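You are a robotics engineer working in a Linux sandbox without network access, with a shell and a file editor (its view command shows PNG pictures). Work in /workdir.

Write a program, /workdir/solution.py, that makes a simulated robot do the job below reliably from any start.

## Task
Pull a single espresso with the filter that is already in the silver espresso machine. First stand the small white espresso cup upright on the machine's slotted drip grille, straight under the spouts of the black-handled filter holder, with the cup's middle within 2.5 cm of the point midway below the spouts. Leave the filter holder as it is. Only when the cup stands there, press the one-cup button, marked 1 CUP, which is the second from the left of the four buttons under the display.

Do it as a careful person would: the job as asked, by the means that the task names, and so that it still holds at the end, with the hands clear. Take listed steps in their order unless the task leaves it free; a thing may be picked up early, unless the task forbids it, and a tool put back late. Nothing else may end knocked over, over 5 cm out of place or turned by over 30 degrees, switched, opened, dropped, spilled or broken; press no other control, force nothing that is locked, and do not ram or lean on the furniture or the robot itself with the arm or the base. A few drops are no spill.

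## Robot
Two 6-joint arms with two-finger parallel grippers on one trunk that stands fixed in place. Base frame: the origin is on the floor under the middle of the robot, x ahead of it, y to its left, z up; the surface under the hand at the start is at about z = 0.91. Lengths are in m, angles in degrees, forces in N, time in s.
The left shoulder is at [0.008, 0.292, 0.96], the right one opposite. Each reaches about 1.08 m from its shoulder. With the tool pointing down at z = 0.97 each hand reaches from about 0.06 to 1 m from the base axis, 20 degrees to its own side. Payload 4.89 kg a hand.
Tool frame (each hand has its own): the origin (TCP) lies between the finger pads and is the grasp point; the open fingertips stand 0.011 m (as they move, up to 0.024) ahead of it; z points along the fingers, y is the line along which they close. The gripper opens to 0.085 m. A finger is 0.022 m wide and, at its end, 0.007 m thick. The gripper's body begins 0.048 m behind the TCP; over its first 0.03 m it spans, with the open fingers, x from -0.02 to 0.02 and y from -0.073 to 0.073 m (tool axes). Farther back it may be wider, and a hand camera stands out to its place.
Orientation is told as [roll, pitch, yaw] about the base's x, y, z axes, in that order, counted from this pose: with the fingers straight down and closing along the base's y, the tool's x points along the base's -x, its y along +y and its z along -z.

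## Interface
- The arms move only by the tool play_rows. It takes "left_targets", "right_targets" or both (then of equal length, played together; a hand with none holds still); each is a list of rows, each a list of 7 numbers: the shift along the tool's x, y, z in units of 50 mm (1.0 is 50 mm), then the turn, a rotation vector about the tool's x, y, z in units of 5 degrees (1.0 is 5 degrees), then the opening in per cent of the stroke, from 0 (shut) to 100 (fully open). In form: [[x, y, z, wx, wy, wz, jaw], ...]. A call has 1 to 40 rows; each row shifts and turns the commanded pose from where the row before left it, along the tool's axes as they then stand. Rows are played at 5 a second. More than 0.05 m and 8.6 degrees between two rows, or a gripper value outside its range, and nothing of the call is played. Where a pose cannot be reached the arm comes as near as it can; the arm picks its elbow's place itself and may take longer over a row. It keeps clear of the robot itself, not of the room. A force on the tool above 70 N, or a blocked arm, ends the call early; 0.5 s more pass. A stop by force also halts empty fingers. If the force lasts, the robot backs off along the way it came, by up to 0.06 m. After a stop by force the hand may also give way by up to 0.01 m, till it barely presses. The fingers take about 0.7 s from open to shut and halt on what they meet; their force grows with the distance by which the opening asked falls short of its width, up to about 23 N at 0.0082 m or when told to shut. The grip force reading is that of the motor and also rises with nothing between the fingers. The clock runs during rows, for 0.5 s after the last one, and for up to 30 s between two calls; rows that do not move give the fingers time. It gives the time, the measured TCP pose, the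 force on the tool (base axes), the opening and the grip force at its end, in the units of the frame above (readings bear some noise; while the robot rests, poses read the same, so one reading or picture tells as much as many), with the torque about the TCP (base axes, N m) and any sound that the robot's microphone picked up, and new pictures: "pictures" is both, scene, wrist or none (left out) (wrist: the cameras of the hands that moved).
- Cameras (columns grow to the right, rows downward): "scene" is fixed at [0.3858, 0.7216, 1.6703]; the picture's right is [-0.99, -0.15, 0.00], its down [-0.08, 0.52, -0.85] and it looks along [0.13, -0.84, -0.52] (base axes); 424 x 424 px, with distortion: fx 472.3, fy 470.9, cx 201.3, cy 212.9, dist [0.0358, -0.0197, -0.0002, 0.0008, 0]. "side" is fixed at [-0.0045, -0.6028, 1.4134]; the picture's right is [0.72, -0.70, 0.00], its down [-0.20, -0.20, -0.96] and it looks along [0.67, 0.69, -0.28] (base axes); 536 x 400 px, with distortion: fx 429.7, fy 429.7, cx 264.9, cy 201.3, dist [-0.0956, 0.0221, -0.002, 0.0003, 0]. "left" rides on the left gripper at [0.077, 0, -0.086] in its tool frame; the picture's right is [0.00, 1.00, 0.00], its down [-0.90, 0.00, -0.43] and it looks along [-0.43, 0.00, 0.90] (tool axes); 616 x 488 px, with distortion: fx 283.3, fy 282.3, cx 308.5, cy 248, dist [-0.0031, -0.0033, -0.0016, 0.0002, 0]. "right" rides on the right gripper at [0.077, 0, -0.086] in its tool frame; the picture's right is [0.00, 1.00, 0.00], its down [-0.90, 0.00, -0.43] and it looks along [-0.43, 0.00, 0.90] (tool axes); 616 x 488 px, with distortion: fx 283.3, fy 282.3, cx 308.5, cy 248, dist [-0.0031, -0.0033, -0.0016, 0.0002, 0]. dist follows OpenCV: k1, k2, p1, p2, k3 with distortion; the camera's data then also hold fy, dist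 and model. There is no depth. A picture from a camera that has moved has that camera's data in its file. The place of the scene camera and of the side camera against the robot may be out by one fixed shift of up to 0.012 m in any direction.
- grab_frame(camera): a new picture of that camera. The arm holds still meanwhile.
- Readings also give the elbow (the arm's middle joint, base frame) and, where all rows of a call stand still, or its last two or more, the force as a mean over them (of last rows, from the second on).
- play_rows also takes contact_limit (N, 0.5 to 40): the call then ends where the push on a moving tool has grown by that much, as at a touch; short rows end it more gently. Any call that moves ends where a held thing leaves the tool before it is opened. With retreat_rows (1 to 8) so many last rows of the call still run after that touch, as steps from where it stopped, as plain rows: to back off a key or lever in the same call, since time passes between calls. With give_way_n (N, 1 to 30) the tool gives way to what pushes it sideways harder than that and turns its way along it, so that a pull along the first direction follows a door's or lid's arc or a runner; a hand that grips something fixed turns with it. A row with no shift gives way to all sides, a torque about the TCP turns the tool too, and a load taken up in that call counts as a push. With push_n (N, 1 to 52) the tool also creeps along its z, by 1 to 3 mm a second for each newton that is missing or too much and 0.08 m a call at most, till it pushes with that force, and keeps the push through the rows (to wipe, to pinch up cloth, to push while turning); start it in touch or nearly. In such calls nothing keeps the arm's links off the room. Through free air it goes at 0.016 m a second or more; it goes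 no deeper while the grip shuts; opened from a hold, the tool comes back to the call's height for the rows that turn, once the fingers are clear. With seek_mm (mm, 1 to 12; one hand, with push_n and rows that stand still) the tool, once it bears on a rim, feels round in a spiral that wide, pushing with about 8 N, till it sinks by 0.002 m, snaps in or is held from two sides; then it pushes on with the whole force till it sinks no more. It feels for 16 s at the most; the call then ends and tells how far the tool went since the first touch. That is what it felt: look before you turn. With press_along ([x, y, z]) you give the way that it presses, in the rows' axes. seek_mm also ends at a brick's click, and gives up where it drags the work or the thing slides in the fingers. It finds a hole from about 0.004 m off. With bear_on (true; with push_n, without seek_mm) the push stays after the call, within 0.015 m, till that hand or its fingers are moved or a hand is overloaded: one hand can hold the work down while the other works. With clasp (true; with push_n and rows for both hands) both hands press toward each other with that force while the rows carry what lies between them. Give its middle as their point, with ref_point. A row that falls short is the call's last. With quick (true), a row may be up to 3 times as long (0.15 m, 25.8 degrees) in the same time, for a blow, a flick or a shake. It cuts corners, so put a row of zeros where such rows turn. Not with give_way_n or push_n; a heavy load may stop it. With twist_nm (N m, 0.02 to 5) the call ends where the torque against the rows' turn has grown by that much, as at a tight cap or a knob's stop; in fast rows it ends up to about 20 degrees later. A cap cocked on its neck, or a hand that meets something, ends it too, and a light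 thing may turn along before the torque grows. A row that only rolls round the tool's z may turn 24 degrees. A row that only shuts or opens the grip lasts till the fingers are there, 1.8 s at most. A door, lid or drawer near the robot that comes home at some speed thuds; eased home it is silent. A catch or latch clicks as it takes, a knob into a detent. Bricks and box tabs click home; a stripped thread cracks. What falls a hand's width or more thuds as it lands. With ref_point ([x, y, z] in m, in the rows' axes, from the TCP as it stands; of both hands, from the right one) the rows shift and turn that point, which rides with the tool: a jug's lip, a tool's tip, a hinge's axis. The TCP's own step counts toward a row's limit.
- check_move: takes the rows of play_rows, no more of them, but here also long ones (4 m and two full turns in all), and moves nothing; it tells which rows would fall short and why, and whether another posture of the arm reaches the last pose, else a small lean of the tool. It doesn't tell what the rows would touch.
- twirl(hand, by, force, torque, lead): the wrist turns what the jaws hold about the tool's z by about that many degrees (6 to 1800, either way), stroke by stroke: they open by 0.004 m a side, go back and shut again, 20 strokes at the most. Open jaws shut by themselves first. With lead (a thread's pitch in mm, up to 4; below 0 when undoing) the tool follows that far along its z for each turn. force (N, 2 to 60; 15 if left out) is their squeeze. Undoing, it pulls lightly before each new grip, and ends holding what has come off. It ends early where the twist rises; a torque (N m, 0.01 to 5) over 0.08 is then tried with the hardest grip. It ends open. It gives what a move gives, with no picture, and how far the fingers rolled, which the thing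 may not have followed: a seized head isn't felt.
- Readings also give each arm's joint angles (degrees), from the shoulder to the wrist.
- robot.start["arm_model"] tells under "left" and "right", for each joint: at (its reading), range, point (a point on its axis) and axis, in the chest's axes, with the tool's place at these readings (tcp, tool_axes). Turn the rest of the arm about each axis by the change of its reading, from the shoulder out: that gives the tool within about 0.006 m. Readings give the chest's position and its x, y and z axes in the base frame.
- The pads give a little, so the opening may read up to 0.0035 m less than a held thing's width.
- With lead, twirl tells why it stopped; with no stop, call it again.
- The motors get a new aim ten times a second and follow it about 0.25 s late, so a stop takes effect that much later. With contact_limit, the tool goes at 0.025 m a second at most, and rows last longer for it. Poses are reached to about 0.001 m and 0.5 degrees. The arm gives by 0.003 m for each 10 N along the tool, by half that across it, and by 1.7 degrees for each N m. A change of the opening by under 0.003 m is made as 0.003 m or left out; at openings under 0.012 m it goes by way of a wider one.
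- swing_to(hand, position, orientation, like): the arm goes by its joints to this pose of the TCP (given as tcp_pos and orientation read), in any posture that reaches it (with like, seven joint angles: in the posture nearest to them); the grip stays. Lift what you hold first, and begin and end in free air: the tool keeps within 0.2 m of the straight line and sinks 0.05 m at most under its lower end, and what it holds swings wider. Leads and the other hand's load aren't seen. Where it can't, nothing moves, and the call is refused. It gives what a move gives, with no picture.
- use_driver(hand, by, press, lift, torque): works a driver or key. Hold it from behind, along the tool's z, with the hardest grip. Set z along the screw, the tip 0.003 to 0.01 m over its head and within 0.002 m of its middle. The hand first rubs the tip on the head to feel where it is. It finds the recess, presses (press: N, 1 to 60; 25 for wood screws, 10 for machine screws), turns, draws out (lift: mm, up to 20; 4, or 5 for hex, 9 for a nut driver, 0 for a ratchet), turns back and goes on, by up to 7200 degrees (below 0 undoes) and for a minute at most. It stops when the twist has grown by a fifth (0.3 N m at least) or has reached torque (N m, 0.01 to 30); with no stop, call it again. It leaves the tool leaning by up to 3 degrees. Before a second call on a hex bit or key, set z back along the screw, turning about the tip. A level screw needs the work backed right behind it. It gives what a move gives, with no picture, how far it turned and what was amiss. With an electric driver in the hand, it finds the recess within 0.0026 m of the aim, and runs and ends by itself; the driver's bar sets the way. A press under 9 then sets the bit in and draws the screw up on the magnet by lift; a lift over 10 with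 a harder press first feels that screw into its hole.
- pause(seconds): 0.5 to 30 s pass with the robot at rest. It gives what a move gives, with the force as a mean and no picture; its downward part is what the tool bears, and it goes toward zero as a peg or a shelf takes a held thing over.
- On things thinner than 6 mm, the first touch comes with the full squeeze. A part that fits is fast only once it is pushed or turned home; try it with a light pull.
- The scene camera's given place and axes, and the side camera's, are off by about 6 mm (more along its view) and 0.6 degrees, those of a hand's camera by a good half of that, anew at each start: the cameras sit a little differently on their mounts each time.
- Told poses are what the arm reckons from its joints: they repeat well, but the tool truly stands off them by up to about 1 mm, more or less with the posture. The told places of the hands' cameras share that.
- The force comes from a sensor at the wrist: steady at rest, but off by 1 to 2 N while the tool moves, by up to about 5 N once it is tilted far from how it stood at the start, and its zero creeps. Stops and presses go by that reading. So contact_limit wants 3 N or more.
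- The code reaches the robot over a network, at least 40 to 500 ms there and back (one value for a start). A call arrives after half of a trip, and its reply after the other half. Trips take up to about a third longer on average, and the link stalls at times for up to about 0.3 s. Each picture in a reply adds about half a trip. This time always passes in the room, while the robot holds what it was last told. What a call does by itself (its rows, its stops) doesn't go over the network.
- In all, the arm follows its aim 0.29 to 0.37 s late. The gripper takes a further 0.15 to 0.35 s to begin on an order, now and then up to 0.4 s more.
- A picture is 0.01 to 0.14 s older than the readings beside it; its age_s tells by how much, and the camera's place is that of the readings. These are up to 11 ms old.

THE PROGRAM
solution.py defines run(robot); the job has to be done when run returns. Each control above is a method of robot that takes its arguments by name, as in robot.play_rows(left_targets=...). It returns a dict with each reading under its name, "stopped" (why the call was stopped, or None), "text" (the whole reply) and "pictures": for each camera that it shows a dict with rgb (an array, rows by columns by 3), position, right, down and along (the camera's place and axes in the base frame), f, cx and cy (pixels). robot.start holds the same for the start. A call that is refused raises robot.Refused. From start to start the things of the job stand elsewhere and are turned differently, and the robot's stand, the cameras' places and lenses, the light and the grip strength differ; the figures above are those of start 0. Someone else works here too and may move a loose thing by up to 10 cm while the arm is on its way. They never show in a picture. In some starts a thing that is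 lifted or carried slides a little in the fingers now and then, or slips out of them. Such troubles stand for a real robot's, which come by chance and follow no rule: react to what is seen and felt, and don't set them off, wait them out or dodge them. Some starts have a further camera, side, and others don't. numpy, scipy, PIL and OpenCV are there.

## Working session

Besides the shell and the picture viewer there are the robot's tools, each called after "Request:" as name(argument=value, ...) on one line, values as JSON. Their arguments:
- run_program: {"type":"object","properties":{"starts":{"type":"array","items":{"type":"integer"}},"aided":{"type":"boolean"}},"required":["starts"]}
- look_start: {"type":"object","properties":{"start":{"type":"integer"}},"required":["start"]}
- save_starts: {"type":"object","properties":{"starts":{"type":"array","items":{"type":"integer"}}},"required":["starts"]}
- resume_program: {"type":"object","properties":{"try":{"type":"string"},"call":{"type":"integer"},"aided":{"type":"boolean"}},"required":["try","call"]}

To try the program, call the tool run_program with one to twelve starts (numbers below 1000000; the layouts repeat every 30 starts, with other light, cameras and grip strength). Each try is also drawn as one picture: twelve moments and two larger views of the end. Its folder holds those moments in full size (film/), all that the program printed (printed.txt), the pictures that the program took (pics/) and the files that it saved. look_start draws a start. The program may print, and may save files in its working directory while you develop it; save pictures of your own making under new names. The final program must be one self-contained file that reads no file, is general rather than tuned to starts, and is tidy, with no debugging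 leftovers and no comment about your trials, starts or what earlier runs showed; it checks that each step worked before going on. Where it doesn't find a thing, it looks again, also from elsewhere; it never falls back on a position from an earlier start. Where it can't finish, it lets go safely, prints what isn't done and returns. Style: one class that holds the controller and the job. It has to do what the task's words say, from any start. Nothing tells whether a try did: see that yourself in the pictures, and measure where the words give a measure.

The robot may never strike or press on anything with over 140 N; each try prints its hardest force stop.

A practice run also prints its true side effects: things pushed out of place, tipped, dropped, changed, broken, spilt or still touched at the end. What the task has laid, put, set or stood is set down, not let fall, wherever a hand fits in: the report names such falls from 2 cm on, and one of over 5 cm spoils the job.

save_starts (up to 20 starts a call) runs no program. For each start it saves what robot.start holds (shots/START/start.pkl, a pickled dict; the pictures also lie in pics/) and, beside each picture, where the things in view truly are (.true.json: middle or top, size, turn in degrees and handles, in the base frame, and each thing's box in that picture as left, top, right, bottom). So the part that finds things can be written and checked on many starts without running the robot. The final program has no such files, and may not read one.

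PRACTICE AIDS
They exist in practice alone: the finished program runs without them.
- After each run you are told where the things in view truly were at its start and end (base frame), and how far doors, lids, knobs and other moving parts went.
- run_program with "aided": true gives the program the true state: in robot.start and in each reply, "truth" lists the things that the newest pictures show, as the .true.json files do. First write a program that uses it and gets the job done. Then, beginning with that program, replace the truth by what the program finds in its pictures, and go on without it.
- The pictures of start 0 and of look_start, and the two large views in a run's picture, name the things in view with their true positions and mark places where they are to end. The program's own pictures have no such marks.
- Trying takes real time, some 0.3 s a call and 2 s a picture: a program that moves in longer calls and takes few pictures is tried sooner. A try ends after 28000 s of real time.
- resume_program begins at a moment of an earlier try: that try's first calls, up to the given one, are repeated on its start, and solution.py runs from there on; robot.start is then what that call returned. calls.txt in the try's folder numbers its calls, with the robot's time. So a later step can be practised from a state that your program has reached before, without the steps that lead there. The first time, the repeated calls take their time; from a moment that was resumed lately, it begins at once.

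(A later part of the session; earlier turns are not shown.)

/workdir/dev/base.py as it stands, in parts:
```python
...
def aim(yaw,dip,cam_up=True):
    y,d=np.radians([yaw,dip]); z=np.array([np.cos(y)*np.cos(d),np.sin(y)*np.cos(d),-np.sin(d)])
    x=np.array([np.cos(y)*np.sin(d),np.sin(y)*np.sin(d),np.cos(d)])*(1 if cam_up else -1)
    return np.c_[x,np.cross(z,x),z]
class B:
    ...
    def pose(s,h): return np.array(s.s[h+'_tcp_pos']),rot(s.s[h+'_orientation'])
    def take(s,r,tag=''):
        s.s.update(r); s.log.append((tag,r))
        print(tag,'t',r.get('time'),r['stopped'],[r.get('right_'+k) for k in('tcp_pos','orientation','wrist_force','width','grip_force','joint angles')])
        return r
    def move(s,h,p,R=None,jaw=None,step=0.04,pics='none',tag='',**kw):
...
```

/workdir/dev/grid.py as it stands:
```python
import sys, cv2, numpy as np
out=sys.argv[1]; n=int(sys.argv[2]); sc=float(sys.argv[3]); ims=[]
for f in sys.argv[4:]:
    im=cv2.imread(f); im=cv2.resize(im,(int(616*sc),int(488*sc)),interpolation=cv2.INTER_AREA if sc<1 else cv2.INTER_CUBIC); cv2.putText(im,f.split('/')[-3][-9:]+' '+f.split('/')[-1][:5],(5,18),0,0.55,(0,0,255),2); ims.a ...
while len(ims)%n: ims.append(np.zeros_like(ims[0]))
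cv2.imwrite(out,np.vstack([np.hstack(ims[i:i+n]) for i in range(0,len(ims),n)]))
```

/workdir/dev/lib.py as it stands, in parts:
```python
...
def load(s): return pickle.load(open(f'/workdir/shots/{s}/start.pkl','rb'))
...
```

View /workdir/runs/004_start0/film.png

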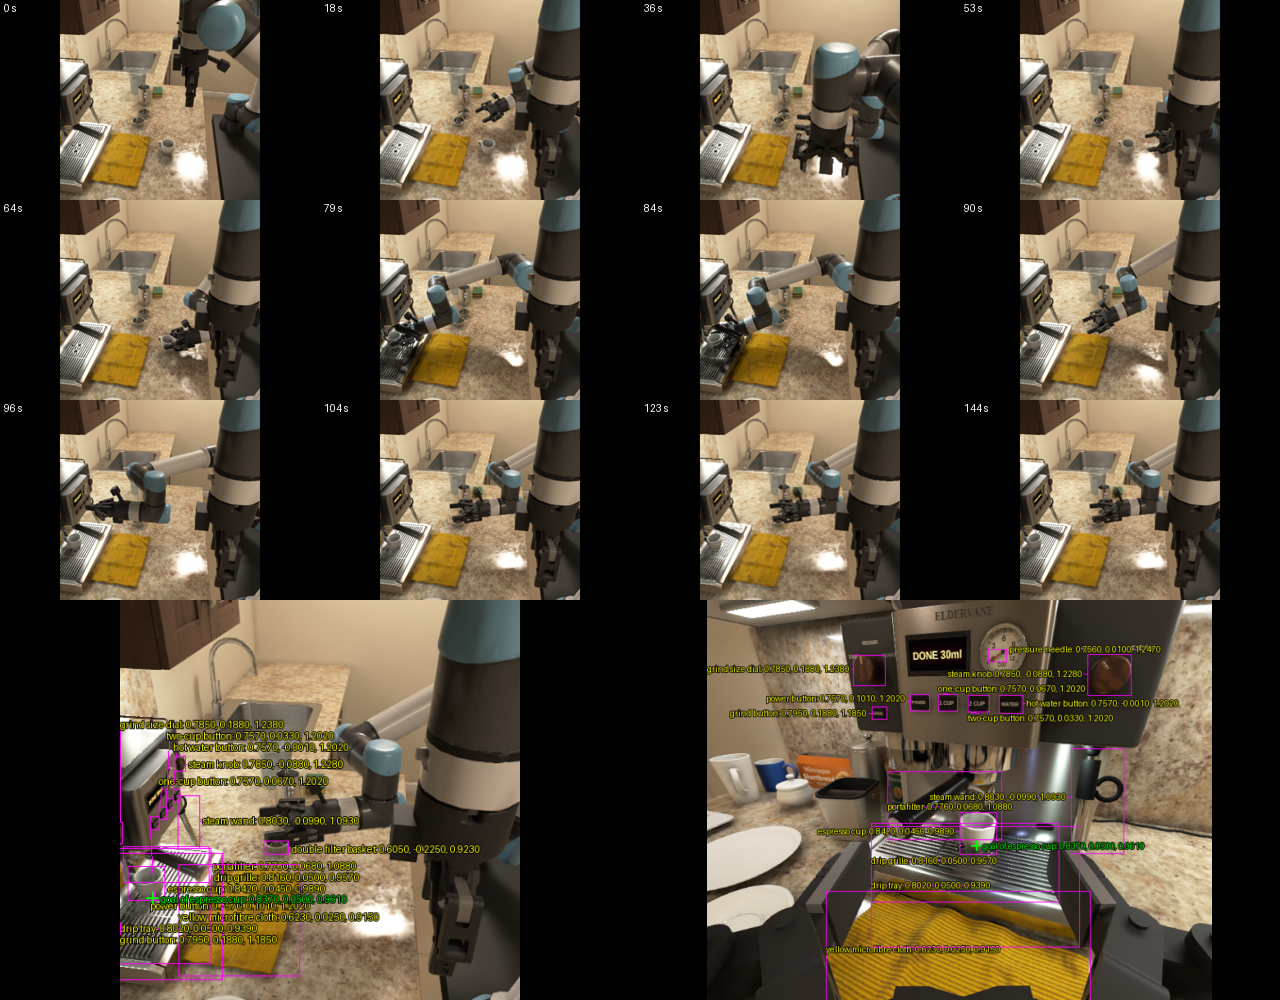

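```bash
cd /workdir; python3 dev/grid.py dev/v.png 4 0.75 runs/004_start0/pics/{024,025,026,029,033,035,037,039,041,042,043,044,045,046,048,051}_right.png; python3 - <<'E'
import cv2,numpy as np
ims=[cv2.imread(f'/workdir/runs/004_start0/pics/{n:03d}_right.png')[30:330,230:410] for n in (48,51,54,57,65)]
cv2.imwrite('/workdir/dev/v2.png',cv2.resize(np.hstack(ims),None,fx=2,fy=2,interpolation=cv2.INTER_CUBIC))
import pickle
L=pickle.load(open('/workdir/runs/004_start0/log.pkl','rb'))
for tag,r in L:
    c=[t for t in r.get('truth',[]) if t['name']=='espresso cup']
    if c and tag: print(tag,r.get('right_tcp_pos'),r.get('right_wrist_force'),r.get('right_ft_torque'),c[0]['centre'],c[0]['yaw'],c[0]['tilt'],c[0]['handles'], [k for k in r if not k.startswith(('left','right','chest')) and k not in('stopped','text','time','truth','pictures','taken')])
E
```

```text
swing [0.4804, -0.1004, 1.2002] [0.8, -0.6, 0.3] [0.04, -0.05, 0.03] [0.434, -0.04, 0.938] -24.0 0 [[0.469, -0.055, 0.947]] []
touch0 [0.4802, -0.2002, 0.963] [0.3, -0.8, 0.5] [-0.01, -0.08, 0.0] [0.434, -0.04, 0.938] -24.0 0 [[0.469, -0.055, 0.947]] ['stopped in row 2 (right hand)']
touch8 [0.4806, -0.2002, 0.9513] [0.5, -2.2, 0.6] [0.03, -0.06, 0.2] [0.434, -0.04, 0.938] -24.0 0 [[0.469, -0.055, 0.947]] ['stopped in row 3 (right hand)']
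touch15 [0.479, -0.1999, 0.9398] [0.8, -1.4, 0.2] [0.07, -0.09, 0.13] [0.434, -0.04, 0.938] -24.0 0 [[0.469, -0.055, 0.947]] ['stopped in row 3 (right hand)']
touch22 [0.4798, -0.2002, 0.9276] [0.5, -0.1, 0.4] [0.01, -0.07, -0.03] [0.434, -0.04, 0.938] -24.0 0 [[0.469, -0.055, 0.947]] ['stopped in row 3 (right hand)']
lv [0.4504, 0.0505, 1.15] [0.1, -2.6, -0.6] [0.02, -0.2, 0.26] [0.434, -0.04, 0.938] -24.0 0 [[0.469, -0.055, 0.947]] []
grip [0.429, -0.0409, 0.953] [-1.1, -1.0, 3.2] [-0.01, -0.07, 0.02] [0.437, -0.046, 0.938] -27.0 0 [[0.472, -0.063, 0.946]] []
p [0.429, -0.0409, 0.9529] [0.6, -1.0, 2.9] [-0.01, -0.14, 0.06] [0.437, -0.046, 0.938] -27.0 0 [[0.472, -0.063, 0.946]] []
lift [0.429, -0.0411, 0.9715] [0.8, -2.0, -1.5] [0.1, -0.18, 0.18] [0.437, -0.046, 0.956] -27.0 0 [[0.471, -0.064, 0.965]] []
p [0.4289, -0.0412, 0.9713] [0.8, -1.7, -1.2] [0.09, -0.13, 0.13] [0.437, -0.046, 0.956] -27.0 0 [[0.471, -0.064, 0.965]] []
pre [0.6568, -0.0463, 1.0153] [0.1, -1.0, -1.9] [0.11, -0.25, 0.05] [0.666, -0.049, 1.0] -9.0 1 [[0.704, -0.055, 1.008]] []
in [0.779, 0.0198, 1.0139] [0.8, -1.5, -1.1] [0.07, -0.12, 0.14] [0.788, 0.017, 0.999] -9.0 0 [[0.826, 0.011, 1.007]] []
in [0.8329, 0.0475, 1.0152] [0.3, -1.6, -1.0] [0.08, -0.11, 0.12] [0.842, 0.045, 1.0] -10.0 0 [[0.88, 0.038, 1.009]] []
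down [0.8338, 0.0477, 1.0039] [0.8, -1.2, 0.4] [0.05, -0.08, 0.13] [0.843, 0.045, 0.989] -9.0 0 [[0.881, 0.039, 0.998]] ['stopped in row 1 (right hand)']
open [0.8327, 0.0474, 1.004] [0.1, -0.9, 0.3] [0.03, -0.11, 0.03] [0.842, 0.045, 0.989] -9.0 0 [[0.88, 0.039, 0.998]] []
out [0.7808, 0.0199, 1.0044] [1.5, -1.5, 0.8] [0.02, 0.02, 0.18] [0.842, 0.045, 0.989] -9.0 0 [[0.88, 0.039, 0.998]] []
out [0.7284, -0.009, 1.0031] [1.2, -0.9, 0.4] [0.02, -0.03, 0.1] [0.842, 0.045, 0.989] -9.0 0 [[0.88, 0.039, 0.998]] []
out [0.6213, -0.0635, 1.0249] [1.7, -1.8, 0.5] [0.05, 0.01, 0.24] [0.842, 0.045, 0.989] -9.0 0 [[0.88, 0.039, 0.998]] []
up [0.604, -0.0743, 1.2036] [1.1, -2.0, -1.0] [0.05, -0.28, 0.19] [0.842, 0.045, 0.989] -9.0 0 [[0.88, 0.039, 0.998]] []
pre [0.6533, 0.0674, 1.2023] [0.3, -2.4, -1.0] [0.02, -0.28, 0.21] [0.842, 0.045, 0.989] -9.0 0 [[0.88, 0.039, 0.998]] []
pre [0.7139, 0.067, 1.2024] [-0.3, -1.8, 0.0] [0.02, -0.13, 0.13] [0.842, 0.045, 0.989] -9.0 0 [[0.88, 0.039, 0.998]] []
press [0.7315, 0.0672, 1.2017] [-3.3, -2.9, -0.3] [0.01, -0.16, 0.23] [0.842, 0.045, 0.989] -9.0 0 [[0.88, 0.039, 0.998]] ['heard', 'stopped in row 9 (right hand)']
back [0.6549, 0.0667, 1.2017] [1.1, -2.5, -0.5] [0.02, -0.2, 0.24] [0.842, 0.045, 0.989] -9.0 0 [[0.88, 0.039, 0.998]] []
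back [0.5735, -0.0128, 1.1417] [0.3, -1.4, 0.6] [0.0, -0.05, 0.11] [0.842, 0.045, 0.989] -9.0 0 [[0.88, 0.039, 0.998]] []
p [0.5736, -0.0128, 1.1419] [0.1, -1.7, 0.3] [0.01, -0.11, 0.13] [0.842, 0.045, 0.989] -9.0 0 [[0.88, 0.039, 0.998]] []
g None None None [0.842, 0.045, 0.989] -9.0 0 [[0.88, 0.039, 0.998]] []
p [0.5735, -0.0127, 1.1419] [0.3, -1.7, 0.2] [0.02, -0.11, 0.13] [0.842, 0.045, 0.989] -9.0 0 [[0.88, 0.039, 0.998]] []
g None None None [0.842, 0.045, 0.989] -9.0 0 [[0.88, 0.039, 0.998]] []
p [0.5736, -0.0127, 1.1419] [0.5, -1.5, 0.4] [0.01, -0.09, 0.12] [0.842, 0.045, 0.989] -9.0 0 [[0.88, 0.039, 0.998]] []
g None None None [0.842, 0.045, 0.989] -9.0 0 [[0.88, 0.039, 0.998]] []
p [0.5736, -0.0128, 1.1419] [0.6, -1.6, 0.7] [-0.01, -0.05, 0.13] [0.842, 0.045, 0.989] -9.0 0 [[0.88, 0.039, 0.998]] []
g None None None [0.842, 0.045, 0.989] -9.0 0 [[0.88, 0.039, 0.998]] []
p [0.5736, -0.0128, 1.1419] [0.3, -1.4, 0.7] [0.0, -0.05, 0.09] [0.842, 0.045, 0.989] -9.0 0 [[0.88, 0.039, 0.998]] []
g None None None [0.842, 0.045, 0.989] -9.0 0 [[0.88, 0.039, 0.998]] []
p [0.5736, -0.0128, 1.1419] [0.3, -1.5, 0.8] [-0.01, -0.03, 0.1] [0.842, 0.045, 0.989] -9.0 0 [[0.88, 0.039, 0.998]] []
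g None None None [0.842, 0.045, 0.989] -9.0 0 [[0.88, 0.039, 0.998]] []
```

View /workdir/dev/v.png

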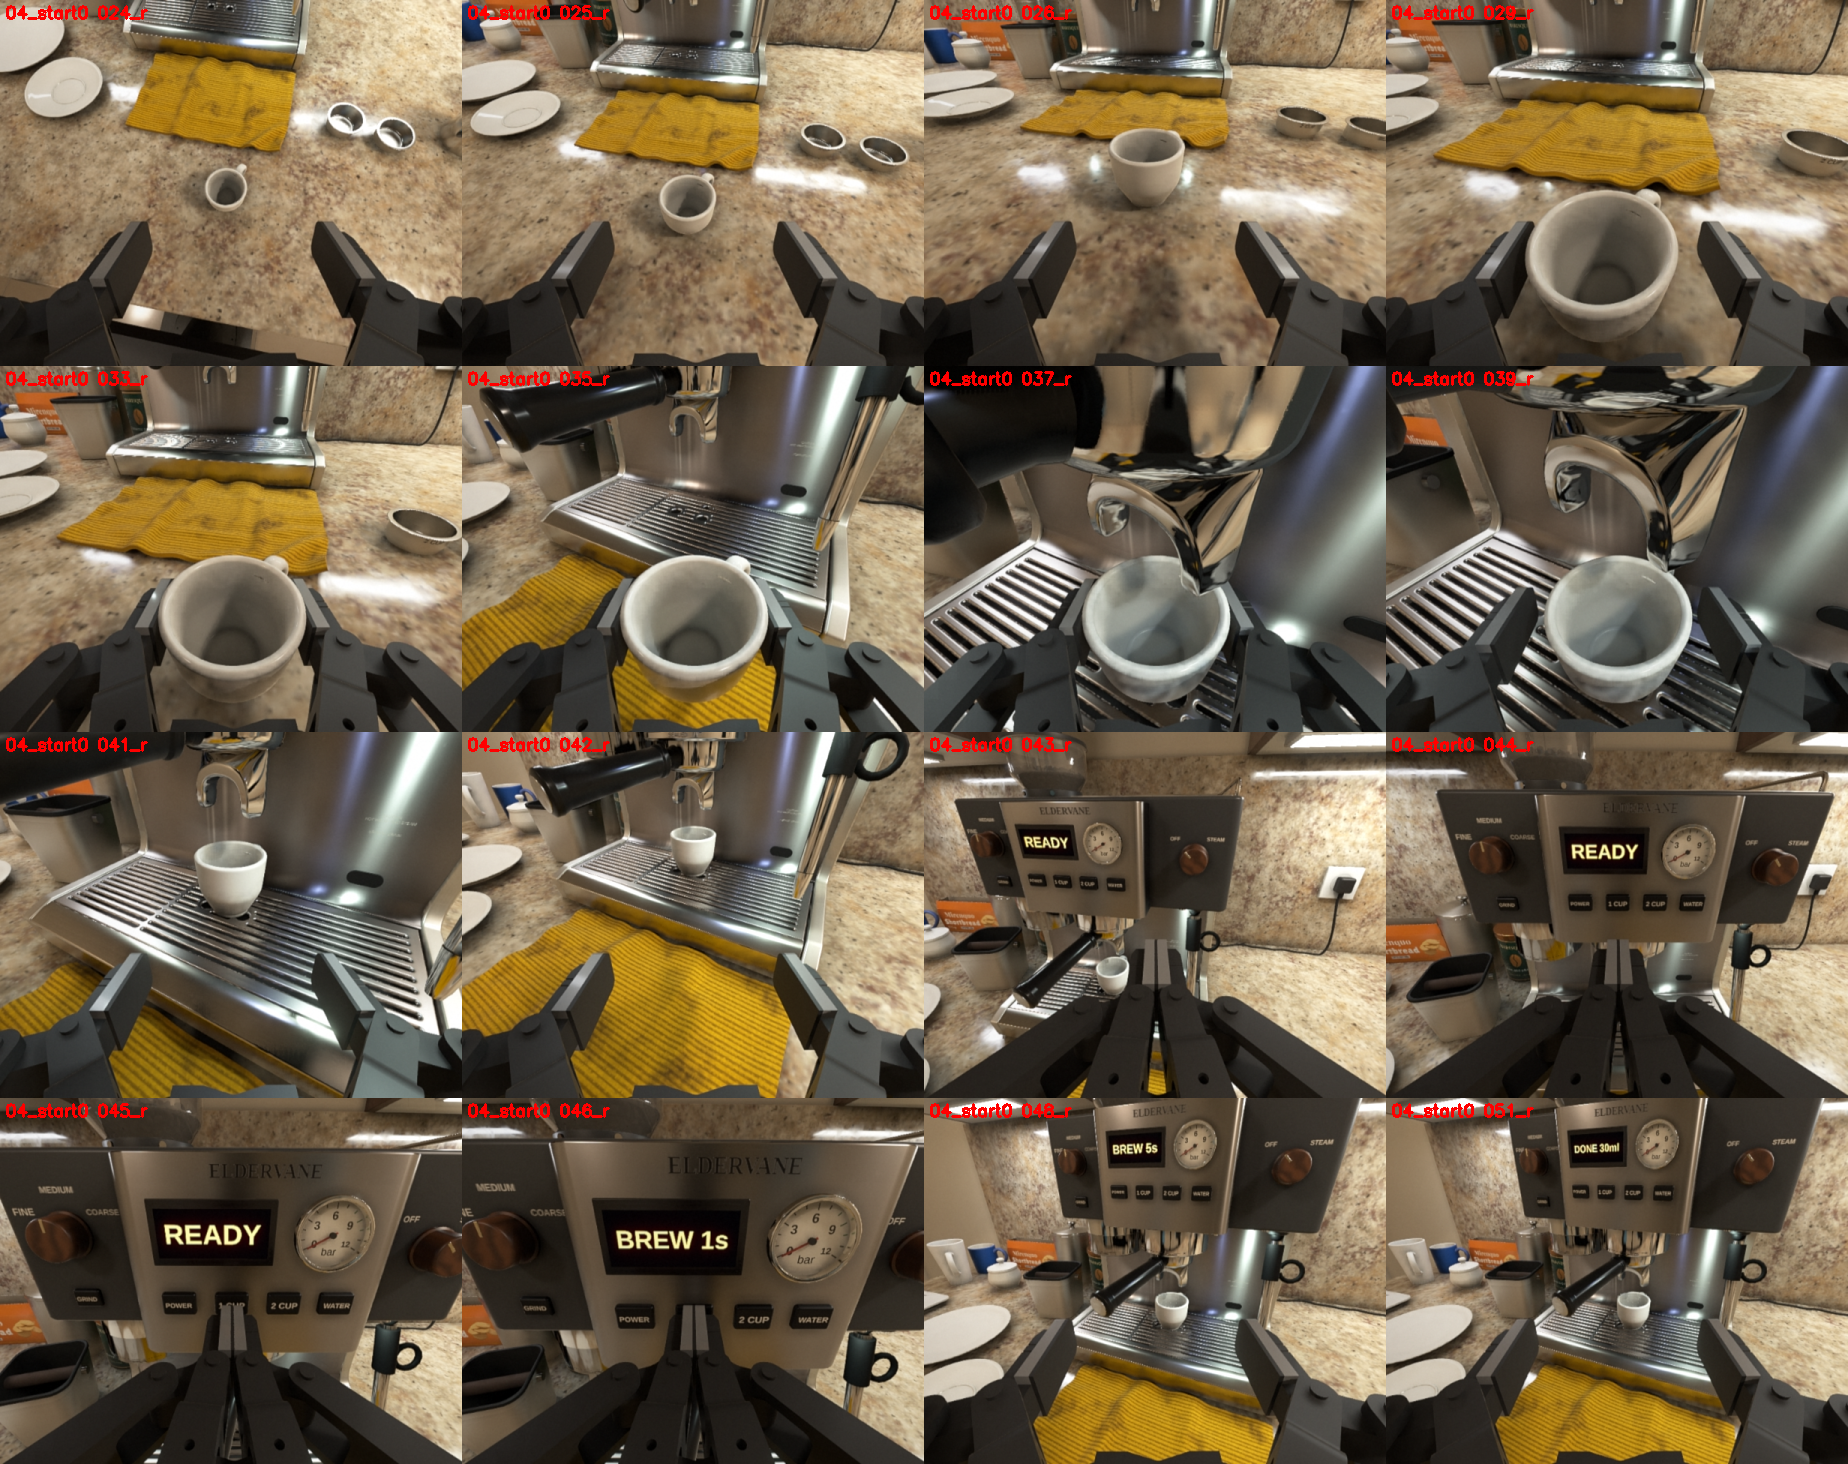

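View /workdir/dev/v2.png

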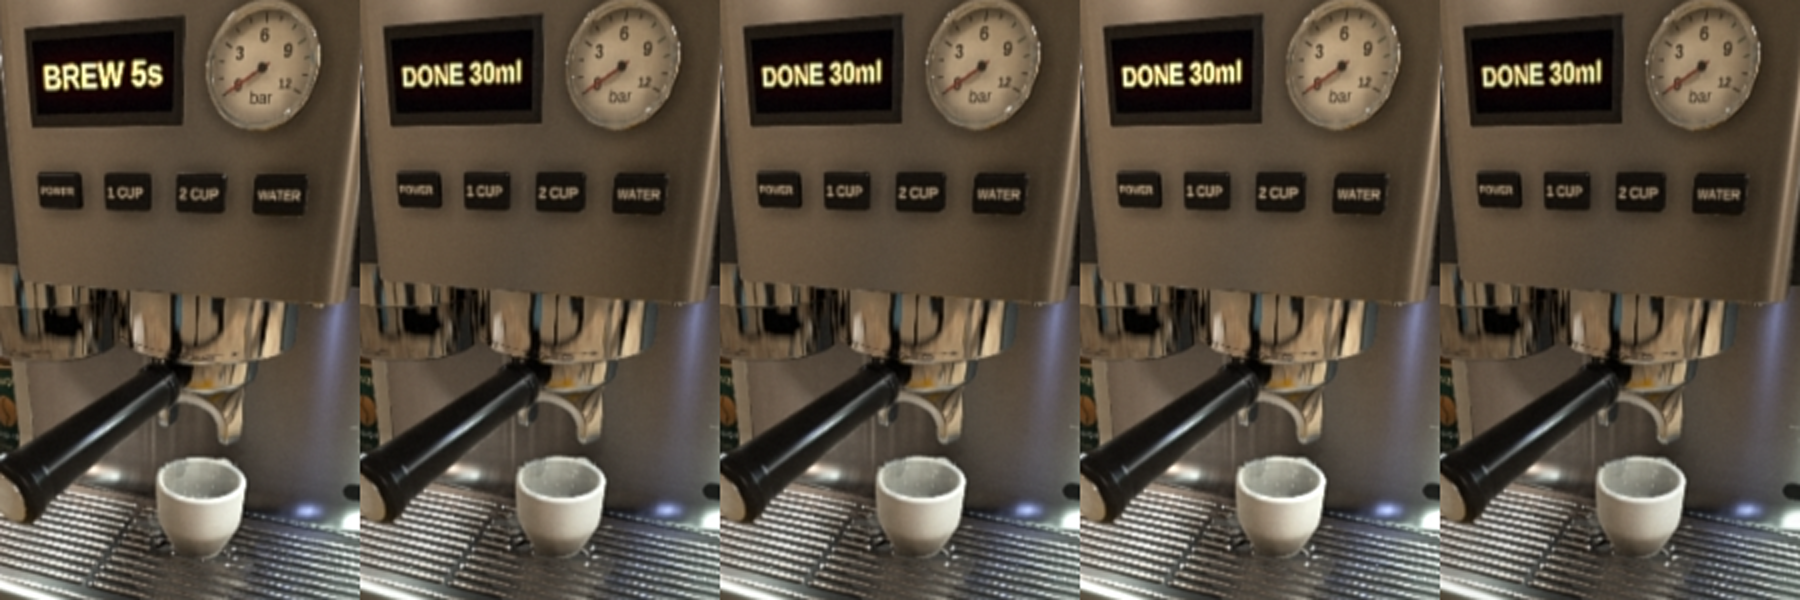

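```bash
cd /workdir; sed -n 20,34p runs/004_start0/calls.txt | tr '\n' ';'; cat > dev/spill_body.py <<'E'
def run(robot):
    b=B(robot); b.jaw['right']=0
    def axis(r):
        c=[t for t in r['truth'] if t['name']=='espresso cup'][0]; a=np.radians(c['yaw'])
        return np.array(c['centre'][:2])-0.012*np.array([np.cos(a),np.sin(a)]),c
    spot=np.array([.837,.05,.961]); goal=spot[:2]+OFF
    R=aim(28,14); f=aim(28,0)[:,2]
    r=b.take(robot.pause(seconds=0.5)); p=b.pose('right')[0]
    d=p[:2]-axis(r)[0]
    t=np.r_[goal+d,spot[2]+.042]
    r=b.move('right',t+[0,0,.008],R,contact_limit=5)
    r=b.move('right',t+[0,0,-.005],R,contact_limit=3)
    p=b.pose('right')[0]
    b.move('right',p,R,jaw=100)
    r=b.move('right',p-0.26*f+[0,0,.0],R)
    bt=np.array([.754,.067,1.202])
    b.move('right',p-0.26*f+[0,0,.2],aim(10,0),jaw=0)
    b.move('right',bt+[-.04,0,0],aim(0,0))
    b.move('right',bt+[-.015,0,0],aim(0,0),contact_limit=6,step=0.003)
    b.move('right',bt+[-.1,0,0],aim(0,0))
    b.take(robot.pause(seconds=12))
    print('AXIS OFF',axis(r)[0]-spot[:2],axis(r)[1])
E
(cat dev/base.py; echo "OFF=np.array([0.,0.])"; cat dev/spill_body.py) > solution.py
```

```text
20 54.4 s play_rows;21 58.0 s play_rows;22 60.5 s play_rows;23 62.8 s pause;24 64.0 s play_rows;25 66.3 s pause;26 68.5 s play_rows;27 75.4 s play_rows;28 79.3 s play_rows;29 81.6 s play_rows;30 83.8 s play_rows;31 85.7 s play_rows;32 87.5 s play_rows;33 89.8 s play_rows;34 92.2 s play_rows;
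```

Request:
resume_program(try="004_start0", call=26, aided=true)

```text
start 0: the program ran to its end; ended at 108 s after 10 calls; force stops 0; side effects: none; picture: runs/005_start0/film.png
truly, at the start (base frame, m): espresso cup middle [0.434, -0.04, 0.938], turned -24.0 degrees; brewing spot top [0.837, 0.05, 0.961], turned -90.0 degrees; one-cup button middle [0.757, 0.067, 1.202], slid to -0.0 (shut 0.0, open 0.002); hot water button middle [0.757, -0.001, 1.202], slid to -0.0 (shut 0.0, open 0.002); two-cup button middle [0.757, 0.033, 1.202], slid to -0.0 (shut 0.0, open 0.002); steam knob middle [0.785, -0.088, 1.228], turned to 0.0 degrees (shut 0.0, open 90.0); power button middle [0.757, 0.101, 1.202], slid to -0.0 (shut 0.0, open 0.002); grind size dial middle [0.785, 0.188, 1.238], turned to 60.0 degrees (shut 0.0, open 120.0)
truly, at the end (base frame, m): espresso cup middle [0.849, 0.048, 0.989], turned -9.0 degrees; brewing spot top [0.837, 0.05, 0.961], turned -90.0 degrees; one-cup button middle [0.757, 0.067, 1.202], slid to -0.0 (shut 0.0, open 0.002); power button middle [0.757, 0.101, 1.202], slid to -0.0 (shut 0.0, open 0.002); two-cup button middle [0.757, 0.033, 1.202], slid to -0.0 (shut 0.0, open 0.002); hot water button middle [0.757, -0.001, 1.202], slid to -0.0 (shut 0.0, open 0.002); pressure needle middle [0.756, 0.01, 1.247], turned to 0.0 degrees (shut 0.0, open 240.0); portafilter middle [0.776, 0.068, 1.088], turned -105.0 degrees; grind size dial middle [0.785, 0.188, 1.238], turned to 60.0 degrees (shut 0.0, open 120.0); grind button middle [0.795, 0.188, 1.185], slid to -0.0 (shut 0.0, open 0.002); steam knob middle [0.785, -0.088, 1.228], turned to 0.0 degrees (shut 0.0, open 90.0); steam wand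 middle [0.803, -0.099, 1.093], turned to -0.0 degrees (shut 0.0, open 38.0); drip grille middle [0.816, 0.05, 0.957], turned -90.0 degrees; yellow microfibre cloth middle [0.623, 0.025, 0.915], its own corners [[0.532, 0.179, 0.916], [0.523, -0.114, 0.925], [0.717, -0.13, 0.914], [0.724, 0.173, 0.913]], 98% lying open; drip tray middle [0.802, 0.05, 0.939], turned -90.0 degrees; hopper lid middle [0.91, 0.155, 1.38], turned -90.0 degrees
truly, parts that move: one-cup button slides from 0 (shut) to 2 (open) mm: -0 at the start, -0 to 1.5 on the way, -0 at the end; hot water button slides from 0 (shut) to 2 (open) mm: -0 at the start, -0 to -0 on the way, -0 at the end; two-cup button slides from 0 (shut) to 2 (open) mm: -0 at the start, -0 to -0 on the way, -0 at the end; steam knob turns from 0 (shut) to 90 (open) degrees: 0 at the start, 0 to 0 on the way, 0 at the end; power button slides from 0 (shut) to 2 (open) mm: -0 at the start, -0 to -0 on the way, -0 at the end; grind size dial turns from 0 (shut) to 120 (open) degrees: 60 at the start, 60 to 60 on the way, 60 at the end; steam wand turns from 0 (shut) to 38 (open) degrees: -0 at the start, -0 to -0 on the way, -0 at the end; grind button slides from 0 (shut) to 2 (open) mm: -0 at the start, -0 to -0 on the way, -0 at the end
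 t 70.3 None [[0.6566, -0.0464, 1.0148], [-1.1, 75.9, -152.9], [-0.1, -1.2, -2.0], 0.0612, 23.4, [17.4, 18.4, 0.0, 101.1, 15.1, -79.6, -2.4]]
 t 79.6 None [[0.839, 0.0505, 1.0109], [0.8, 75.8, -151.1], [0.5, -2.0, -0.4], 0.0612, 23.0, [20.8, 45.9, 0.0, 57.1, -1.4, -83.0, -2.0]]
 t 81.3 stopped in row 1 (right hand): the force on the tool changed by as much as was asked; the commanded pose now lies on the row's line, as far along as the tool got [[0.8406, 0.0508, 1.0039], [1.5, 76.3, -151.0], [0.8, -1.5, 1.1], 0.0612, 23.0, [20.9, 46.3, 0.0, 57.7, 0.2, -83.6, -1.9]]
 t 83.2 None [[0.8399, 0.0512, 1.004], [-1.3, 75.9, -153.1], [-0.2, -1.3, 0.9], 0.0852, 0.0, [20.7, 46.3, 0.0, 57.5, -0.5, -82.7, -1.5]]
 t 85.8 None [[0.6105, -0.0723, 1.0045], [0.7, 75.9, -151.2], [0.6, -1.1, 1.1], 0.0852, 0.0, [15.9, 12.5, 0.0, 110.6, 18.7, -78.1, -3.2]]
 t 87.8 None [[0.6118, -0.0707, 1.2042], [-45.3, 89.9, 144.5], [0.9, -2.1, -0.7], 0.0, 19.1, [26.7, 4.7, 0.0, 97.0, 11.6, -106.9, 0.1]]
 t 89.9 None [[0.7131, 0.0668, 1.2023], [-24.0, 89.8, 156.2], [0.7, -2.2, -0.4], 0.0, 18.5, [37.6, 33.0, 0.0, 59.0, 1.7, -127.5, 0.3]]
 t 92.9 stopped in row 9 (right hand): the force on the tool changed by as much as was asked; the commanded pose now lies on the row's line, as far along as the tool got [[0.7318, 0.0671, 1.202], [-150.5, 90.0, 29.6], [-3.9, -3.5, 0.1], 0.0, 12.5, [36.7, 34.9, 0.0, 56.1, 1.1, -126.5, 0.0]]
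 t 94.5 None [[0.6542, 0.0672, 1.2015], [-151.5, 89.9, 28.6], [0.4, -1.9, -0.3], 0.0, 18.6, [41.2, 27.3, 0.0, 68.0, 5.5, -131.0, 0.0]]
 t 107.5 None [[0.6547, 0.0673, 1.2014], [-144.9, 90.0, 35.2], [1.1, -2.4, -0.2], 0.0, 18.7, [41.2, 27.4, 0.0, 68.0, 5.4, -131.0, 0.0]]
AXIS OFF [ 0.00014774 -0.00012279] {'name': 'espresso cup', 'centre': [0.849, 0.048, 0.989], 'size': [0.084, 0.06, 0.056], 'yaw': -9.0, 'tilt': 0, 'foot_top_z': [0.961, 1.017], 'handles': [[0.887, 0.042, 0.998]]}
```

```bash
cd /workdir; sed -i 's/^        print(tag,.t.,/        if VERB: print(tag,"t",/; s/^import pickle/import pickle\nVERB=False/' dev/base.py; (cat dev/base.py; echo "OFF=0.003*np.array([0.259,0.966])"; cat dev/spill_body.py) > solution.py
```

```text
(no output)
```

Request:
resume_program(try="004_start0", call=26, aided=true)

```text
start 0: the program ran to its end; ended at 107 s after 10 calls; force stops 0; side effects: none; picture: runs/006_start0/film.png
truly, at the start (base frame, m): espresso cup middle [0.434, -0.04, 0.938], turned -24.0 degrees; brewing spot top [0.837, 0.05, 0.961], turned -90.0 degrees; one-cup button middle [0.757, 0.067, 1.202], slid to -0.0 (shut 0.0, open 0.002); hot water button middle [0.757, -0.001, 1.202], slid to -0.0 (shut 0.0, open 0.002); two-cup button middle [0.757, 0.033, 1.202], slid to -0.0 (shut 0.0, open 0.002); steam knob middle [0.785, -0.088, 1.228], turned to 0.0 degrees (shut 0.0, open 90.0); power button middle [0.757, 0.101, 1.202], slid to -0.0 (shut 0.0, open 0.002); grind size dial middle [0.785, 0.188, 1.238], turned to 60.0 degrees (shut 0.0, open 120.0)
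truly, at the end (base frame, m): espresso cup middle [0.85, 0.051, 0.989], turned -9.0 degrees; brewing spot top [0.837, 0.05, 0.961], turned -90.0 degrees; one-cup button middle [0.757, 0.067, 1.202], slid to -0.0 (shut 0.0, open 0.002); two-cup button middle [0.757, 0.033, 1.202], slid to -0.0 (shut 0.0, open 0.002); power button middle [0.757, 0.101, 1.202], slid to -0.0 (shut 0.0, open 0.002); hot water button middle [0.757, -0.001, 1.202], slid to -0.0 (shut 0.0, open 0.002); pressure needle middle [0.756, 0.01, 1.247], turned to 0.0 degrees (shut 0.0, open 240.0); portafilter middle [0.776, 0.068, 1.088], turned -105.0 degrees; grind size dial middle [0.785, 0.188, 1.238], turned to 60.0 degrees (shut 0.0, open 120.0); grind button middle [0.795, 0.188, 1.185], slid to -0.0 (shut 0.0, open 0.002); steam knob middle [0.785, -0.088, 1.228], turned to 0.0 degrees (shut 0.0, open 90.0); steam wand middle [0.803, -0.099, 1.093], turned to -0.0 degrees (shut 0.0, open 38.0); drip grille middle [0.816, 0.05, 0.957], turned -90.0 degrees; yellow microfibre cloth middle [0.623, 0.025, 0.915], its own corners [[0.532, 0.179, 0.916], [0.523, -0.114, 0.925], [0.717, -0.13, 0.914], [0.724, 0.173, 0.913]], 98% lying open; drip tray middle [0.802, 0.05, 0.939], turned -90.0 degrees; hopper lid middle [0.91, 0.155, 1.38], turned -90.0 degrees
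truly, parts that move: one-cup button slides from 0 (shut) to 2 (open) mm: -0 at the start, -0 to 1.2 on the way, -0 at the end; hot water button slides from 0 (shut) to 2 (open) mm: -0 at the start, -0 to -0 on the way, -0 at the end; two-cup button slides from 0 (shut) to 2 (open) mm: -0 at the start, -0 to -0 on the way, -0 at the end; steam knob turns from 0 (shut) to 90 (open) degrees: 0 at the start, 0 to 0 on the way, 0 at the end; power button slides from 0 (shut) to 2 (open) mm: -0 at the start, -0 to -0 on the way, -0 at the end; grind size dial turns from 0 (shut) to 120 (open) degrees: 60 at the start, 60 to 60 on the way, 60 at the end; steam wand turns from 0 (shut) to 38 (open) degrees: -0 at the start, -0 to -0 on the way, -0 at the end; grind button slides from 0 (shut) to 2 (open) mm: -0 at the start, -0 to -0 on the way, -0 at the end
AXIS OFF [0.00114774 0.00287721] {'name': 'espresso cup', 'centre': [0.85, 0.051, 0.989], 'size': [0.084, 0.06, 0.056], 'yaw': -9.0, 'tilt': 0, 'foot_top_z': [0.961, 1.017], 'handles': [[0.888, 0.045, 0.998]]}
```

```bash
cd /workdir; sed -i 's/    b.take(robot.pause(seconds=12))/    b.take(robot.pause(seconds=22));b.take(robot.pause(seconds=22))/' dev/spill_body.py; (cat dev/base.py; echo "OFF=-0.003*np.array([0.259,0.966])"; cat dev/spill_body.py) > solution.py
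```

```text
(no output)
```

Request:
resume_program(try="004_start0", call=26, aided=true)

```text
start 0: the program ran to its end; ended at 140 s after 11 calls; force stops 0; side effects: something was spilt; picture: runs/007_start0/film.png
truly, at the start (base frame, m): espresso cup middle [0.434, -0.04, 0.938], turned -24.0 degrees; brewing spot top [0.837, 0.05, 0.961], turned -90.0 degrees; one-cup button middle [0.757, 0.067, 1.202], slid to -0.0 (shut 0.0, open 0.002); hot water button middle [0.757, -0.001, 1.202], slid to -0.0 (shut 0.0, open 0.002); two-cup button middle [0.757, 0.033, 1.202], slid to -0.0 (shut 0.0, open 0.002); steam knob middle [0.785, -0.088, 1.228], turned to 0.0 degrees (shut 0.0, open 90.0); power button middle [0.757, 0.101, 1.202], slid to -0.0 (shut 0.0, open 0.002); grind size dial middle [0.785, 0.188, 1.238], turned to 60.0 degrees (shut 0.0, open 120.0)
truly, at the end (base frame, m): espresso cup middle [0.848, 0.045, 0.989], turned -9.0 degrees; brewing spot top [0.837, 0.05, 0.961], turned -90.0 degrees; one-cup button middle [0.757, 0.067, 1.202], slid to -0.0 (shut 0.0, open 0.002); power button middle [0.757, 0.101, 1.202], slid to -0.0 (shut 0.0, open 0.002); two-cup button middle [0.757, 0.033, 1.202], slid to -0.0 (shut 0.0, open 0.002); hot water button middle [0.757, -0.001, 1.202], slid to -0.0 (shut 0.0, open 0.002); pressure needle middle [0.756, 0.01, 1.247], turned to 0.0 degrees (shut 0.0, open 240.0); portafilter middle [0.776, 0.068, 1.088], turned -105.0 degrees; grind size dial middle [0.785, 0.188, 1.238], turned to 60.0 degrees (shut 0.0, open 120.0); grind button middle [0.795, 0.188, 1.185], slid to -0.0 (shut 0.0, open 0.002); steam knob middle [0.785, -0.088, 1.228], turned to 0.0 degrees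 (shut 0.0, open 90.0); steam wand middle [0.803, -0.099, 1.093], turned to -0.0 degrees (shut 0.0, open 38.0); drip grille middle [0.816, 0.05, 0.957], turned -90.0 degrees; yellow microfibre cloth middle [0.623, 0.025, 0.915], its own corners [[0.532, 0.179, 0.916], [0.523, -0.114, 0.925], [0.717, -0.13, 0.914], [0.724, 0.173, 0.913]], 98% lying open; drip tray middle [0.802, 0.05, 0.939], turned -90.0 degrees; hopper lid middle [0.91, 0.155, 1.38], turned -90.0 degrees
truly, parts that move: one-cup button slides from 0 (shut) to 2 (open) mm: -0 at the start, -0 to 1.4 on the way, -0 at the end; hot water button slides from 0 (shut) to 2 (open) mm: -0 at the start, -0 to -0 on the way, -0 at the end; two-cup button slides from 0 (shut) to 2 (open) mm: -0 at the start, -0 to -0 on the way, -0 at the end; steam knob turns from 0 (shut) to 90 (open) degrees: 0 at the start, 0 to 0 on the way, 0 at the end; power button slides from 0 (shut) to 2 (open) mm: -0 at the start, -0 to -0 on the way, -0 at the end; grind size dial turns from 0 (shut) to 120 (open) degrees: 60 at the start, 60 to 60 on the way, 60 at the end; steam wand turns from 0 (shut) to 38 (open) degrees: -0 at the start, -0 to -0 on the way, -0 at the end; grind button slides from 0 (shut) to 2 (open) mm: -0 at the start, -0 to -0 on the way, -0 at the end
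AXIS OFF [-0.00085226 -0.00312279] {'name': 'espresso cup', 'centre': [0.848, 0.045, 0.989], 'size': [0.084, 0.06, 0.056], 'yaw': -9.0, 'tilt': 0, 'foot_top_z': [0.961, 1.017], 'handles': [[0.886, 0.039, 0.998]]}
```

```bash
cd /workdir; (cat dev/base.py; echo "OFF=0.001*np.array([0.259,0.966])"; cat dev/spill_body.py) > solution.py
```

```text
(no output)
```

Request:
resume_program(try="004_start0", call=26, aided=true)

```text
start 0: the program ran to its end; ended at 140 s after 11 calls; force stops 0; side effects: none; picture: runs/008_start0/film.png
truly, at the start (base frame, m): espresso cup middle [0.434, -0.04, 0.938], turned -24.0 degrees; brewing spot top [0.837, 0.05, 0.961], turned -90.0 degrees; one-cup button middle [0.757, 0.067, 1.202], slid to -0.0 (shut 0.0, open 0.002); hot water button middle [0.757, -0.001, 1.202], slid to -0.0 (shut 0.0, open 0.002); two-cup button middle [0.757, 0.033, 1.202], slid to -0.0 (shut 0.0, open 0.002); steam knob middle [0.785, -0.088, 1.228], turned to 0.0 degrees (shut 0.0, open 90.0); power button middle [0.757, 0.101, 1.202], slid to -0.0 (shut 0.0, open 0.002); grind size dial middle [0.785, 0.188, 1.238], turned to 60.0 degrees (shut 0.0, open 120.0)
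truly, at the end (base frame, m): espresso cup middle [0.85, 0.049, 0.989], turned -9.0 degrees; brewing spot top [0.837, 0.05, 0.961], turned -90.0 degrees; one-cup button middle [0.757, 0.067, 1.202], slid to -0.0 (shut 0.0, open 0.002); two-cup button middle [0.757, 0.033, 1.202], slid to -0.0 (shut 0.0, open 0.002); power button middle [0.757, 0.101, 1.202], slid to -0.0 (shut 0.0, open 0.002); hot water button middle [0.757, -0.001, 1.202], slid to -0.0 (shut 0.0, open 0.002); pressure needle middle [0.756, 0.01, 1.247], turned to 0.0 degrees (shut 0.0, open 240.0); portafilter middle [0.776, 0.068, 1.088], turned -105.0 degrees; grind size dial middle [0.785, 0.188, 1.238], turned to 60.0 degrees (shut 0.0, open 120.0); grind button middle [0.795, 0.188, 1.185], slid to -0.0 (shut 0.0, open 0.002); steam knob middle [0.785, -0.088, 1.228], turned to 0.0 degrees (shut 0.0, open 90.0); steam wand middle [0.803, -0.099, 1.093], turned to -0.0 degrees (shut 0.0, open 38.0); drip grille middle [0.816, 0.05, 0.957], turned -90.0 degrees; yellow microfibre cloth middle [0.623, 0.025, 0.915], its own corners [[0.532, 0.179, 0.916], [0.523, -0.114, 0.925], [0.717, -0.13, 0.914], [0.724, 0.173, 0.913]], 98% lying open; drip tray middle [0.802, 0.05, 0.939], turned -90.0 degrees; hopper lid middle [0.91, 0.155, 1.38], turned -90.0 degrees
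truly, parts that move: one-cup button slides from 0 (shut) to 2 (open) mm: -0 at the start, -0 to 1.3 on the way, -0 at the end; hot water button slides from 0 (shut) to 2 (open) mm: -0 at the start, -0 to -0 on the way, -0 at the end; two-cup button slides from 0 (shut) to 2 (open) mm: -0 at the start, -0 to -0 on the way, -0 at the end; steam knob turns from 0 (shut) to 90 (open) degrees: 0 at the start, 0 to 0 on the way, 0 at the end; power button slides from 0 (shut) to 2 (open) mm: -0 at the start, -0 to -0 on the way, -0 at the end; grind size dial turns from 0 (shut) to 120 (open) degrees: 60 at the start, 60 to 60 on the way, 60 at the end; steam wand turns from 0 (shut) to 38 (open) degrees: -0 at the start, -0 to -0 on the way, -0 at the end; grind button slides from 0 (shut) to 2 (open) mm: -0 at the start, -0 to -0 on the way, -0 at the end
AXIS OFF [0.00114774 0.00087721] {'name': 'espresso cup', 'centre': [0.85, 0.049, 0.989], 'size': [0.084, 0.06, 0.056], 'yaw': -9.0, 'tilt': 0, 'foot_top_z': [0.961, 1.017], 'handles': [[0.888, 0.043, 0.998]]}
```

```bash
cd /workdir; sed -i 's/    b.take(robot.pause(seconds=22));b.take(robot.pause(seconds=22))/    b.take(robot.pause(seconds=12))/' dev/spill_body.py; (cat dev/base.py; echo "OFF=0.0045*np.array([0.259,0.966])"; cat dev/spill_body.py) > solution.py
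```

```text
(no output)
```

Request:
resume_program(try="004_start0", call=26, aided=true)

```text
start 0: the program ran to its end; ended at 107 s after 10 calls; force stops 0; side effects: something was spilt; picture: runs/009_start0/film.png
truly, at the start (base frame, m): espresso cup middle [0.434, -0.04, 0.938], turned -24.0 degrees; brewing spot top [0.837, 0.05, 0.961], turned -90.0 degrees; one-cup button middle [0.757, 0.067, 1.202], slid to -0.0 (shut 0.0, open 0.002); hot water button middle [0.757, -0.001, 1.202], slid to -0.0 (shut 0.0, open 0.002); two-cup button middle [0.757, 0.033, 1.202], slid to -0.0 (shut 0.0, open 0.002); steam knob middle [0.785, -0.088, 1.228], turned to 0.0 degrees (shut 0.0, open 90.0); power button middle [0.757, 0.101, 1.202], slid to -0.0 (shut 0.0, open 0.002); grind size dial middle [0.785, 0.188, 1.238], turned to 60.0 degrees (shut 0.0, open 120.0)
truly, at the end (base frame, m): espresso cup middle [0.85, 0.053, 0.989], turned -9.0 degrees; brewing spot top [0.837, 0.05, 0.961], turned -90.0 degrees; one-cup button middle [0.757, 0.067, 1.202], slid to -0.0 (shut 0.0, open 0.002); two-cup button middle [0.757, 0.033, 1.202], slid to -0.0 (shut 0.0, open 0.002); power button middle [0.757, 0.101, 1.202], slid to -0.0 (shut 0.0, open 0.002); hot water button middle [0.757, -0.001, 1.202], slid to -0.0 (shut 0.0, open 0.002); pressure needle middle [0.756, 0.01, 1.247], turned to 0.0 degrees (shut 0.0, open 240.0); portafilter middle [0.776, 0.068, 1.088], turned -105.0 degrees; grind size dial middle [0.785, 0.188, 1.238], turned to 60.0 degrees (shut 0.0, open 120.0); grind button middle [0.795, 0.188, 1.185], slid to -0.0 (shut 0.0, open 0.002); steam knob middle [0.785, -0.088, 1.228], turned to 0.0 degrees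 (shut 0.0, open 90.0); steam wand middle [0.803, -0.099, 1.093], turned to -0.0 degrees (shut 0.0, open 38.0); drip grille middle [0.816, 0.05, 0.957], turned -90.0 degrees; yellow microfibre cloth middle [0.623, 0.025, 0.915], its own corners [[0.532, 0.179, 0.916], [0.523, -0.114, 0.925], [0.717, -0.13, 0.914], [0.724, 0.173, 0.913]], 98% lying open; drip tray middle [0.802, 0.05, 0.939], turned -90.0 degrees; hopper lid middle [0.91, 0.155, 1.38], turned -90.0 degrees
truly, parts that move: one-cup button slides from 0 (shut) to 2 (open) mm: -0 at the start, -0 to 1.4 on the way, -0 at the end; hot water button slides from 0 (shut) to 2 (open) mm: -0 at the start, -0 to -0 on the way, -0 at the end; two-cup button slides from 0 (shut) to 2 (open) mm: -0 at the start, -0 to -0 on the way, -0 at the end; steam knob turns from 0 (shut) to 90 (open) degrees: 0 at the start, 0 to 0 on the way, 0 at the end; power button slides from 0 (shut) to 2 (open) mm: -0 at the start, -0 to -0 on the way, -0 at the end; grind size dial turns from 0 (shut) to 120 (open) degrees: 60 at the start, 60 to 60 on the way, 60 at the end; steam wand turns from 0 (shut) to 38 (open) degrees: -0 at the start, -0 to -0 on the way, -0 at the end; grind button slides from 0 (shut) to 2 (open) mm: -0 at the start, -0 to -0 on the way, -0 at the end
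AXIS OFF [0.00114774 0.00487721] {'name': 'espresso cup', 'centre': [0.85, 0.053, 0.989], 'size': [0.084, 0.06, 0.056], 'yaw': -9.0, 'tilt': 0, 'foot_top_z': [0.961, 1.017], 'handles': [[0.888, 0.047, 0.998]]}
```

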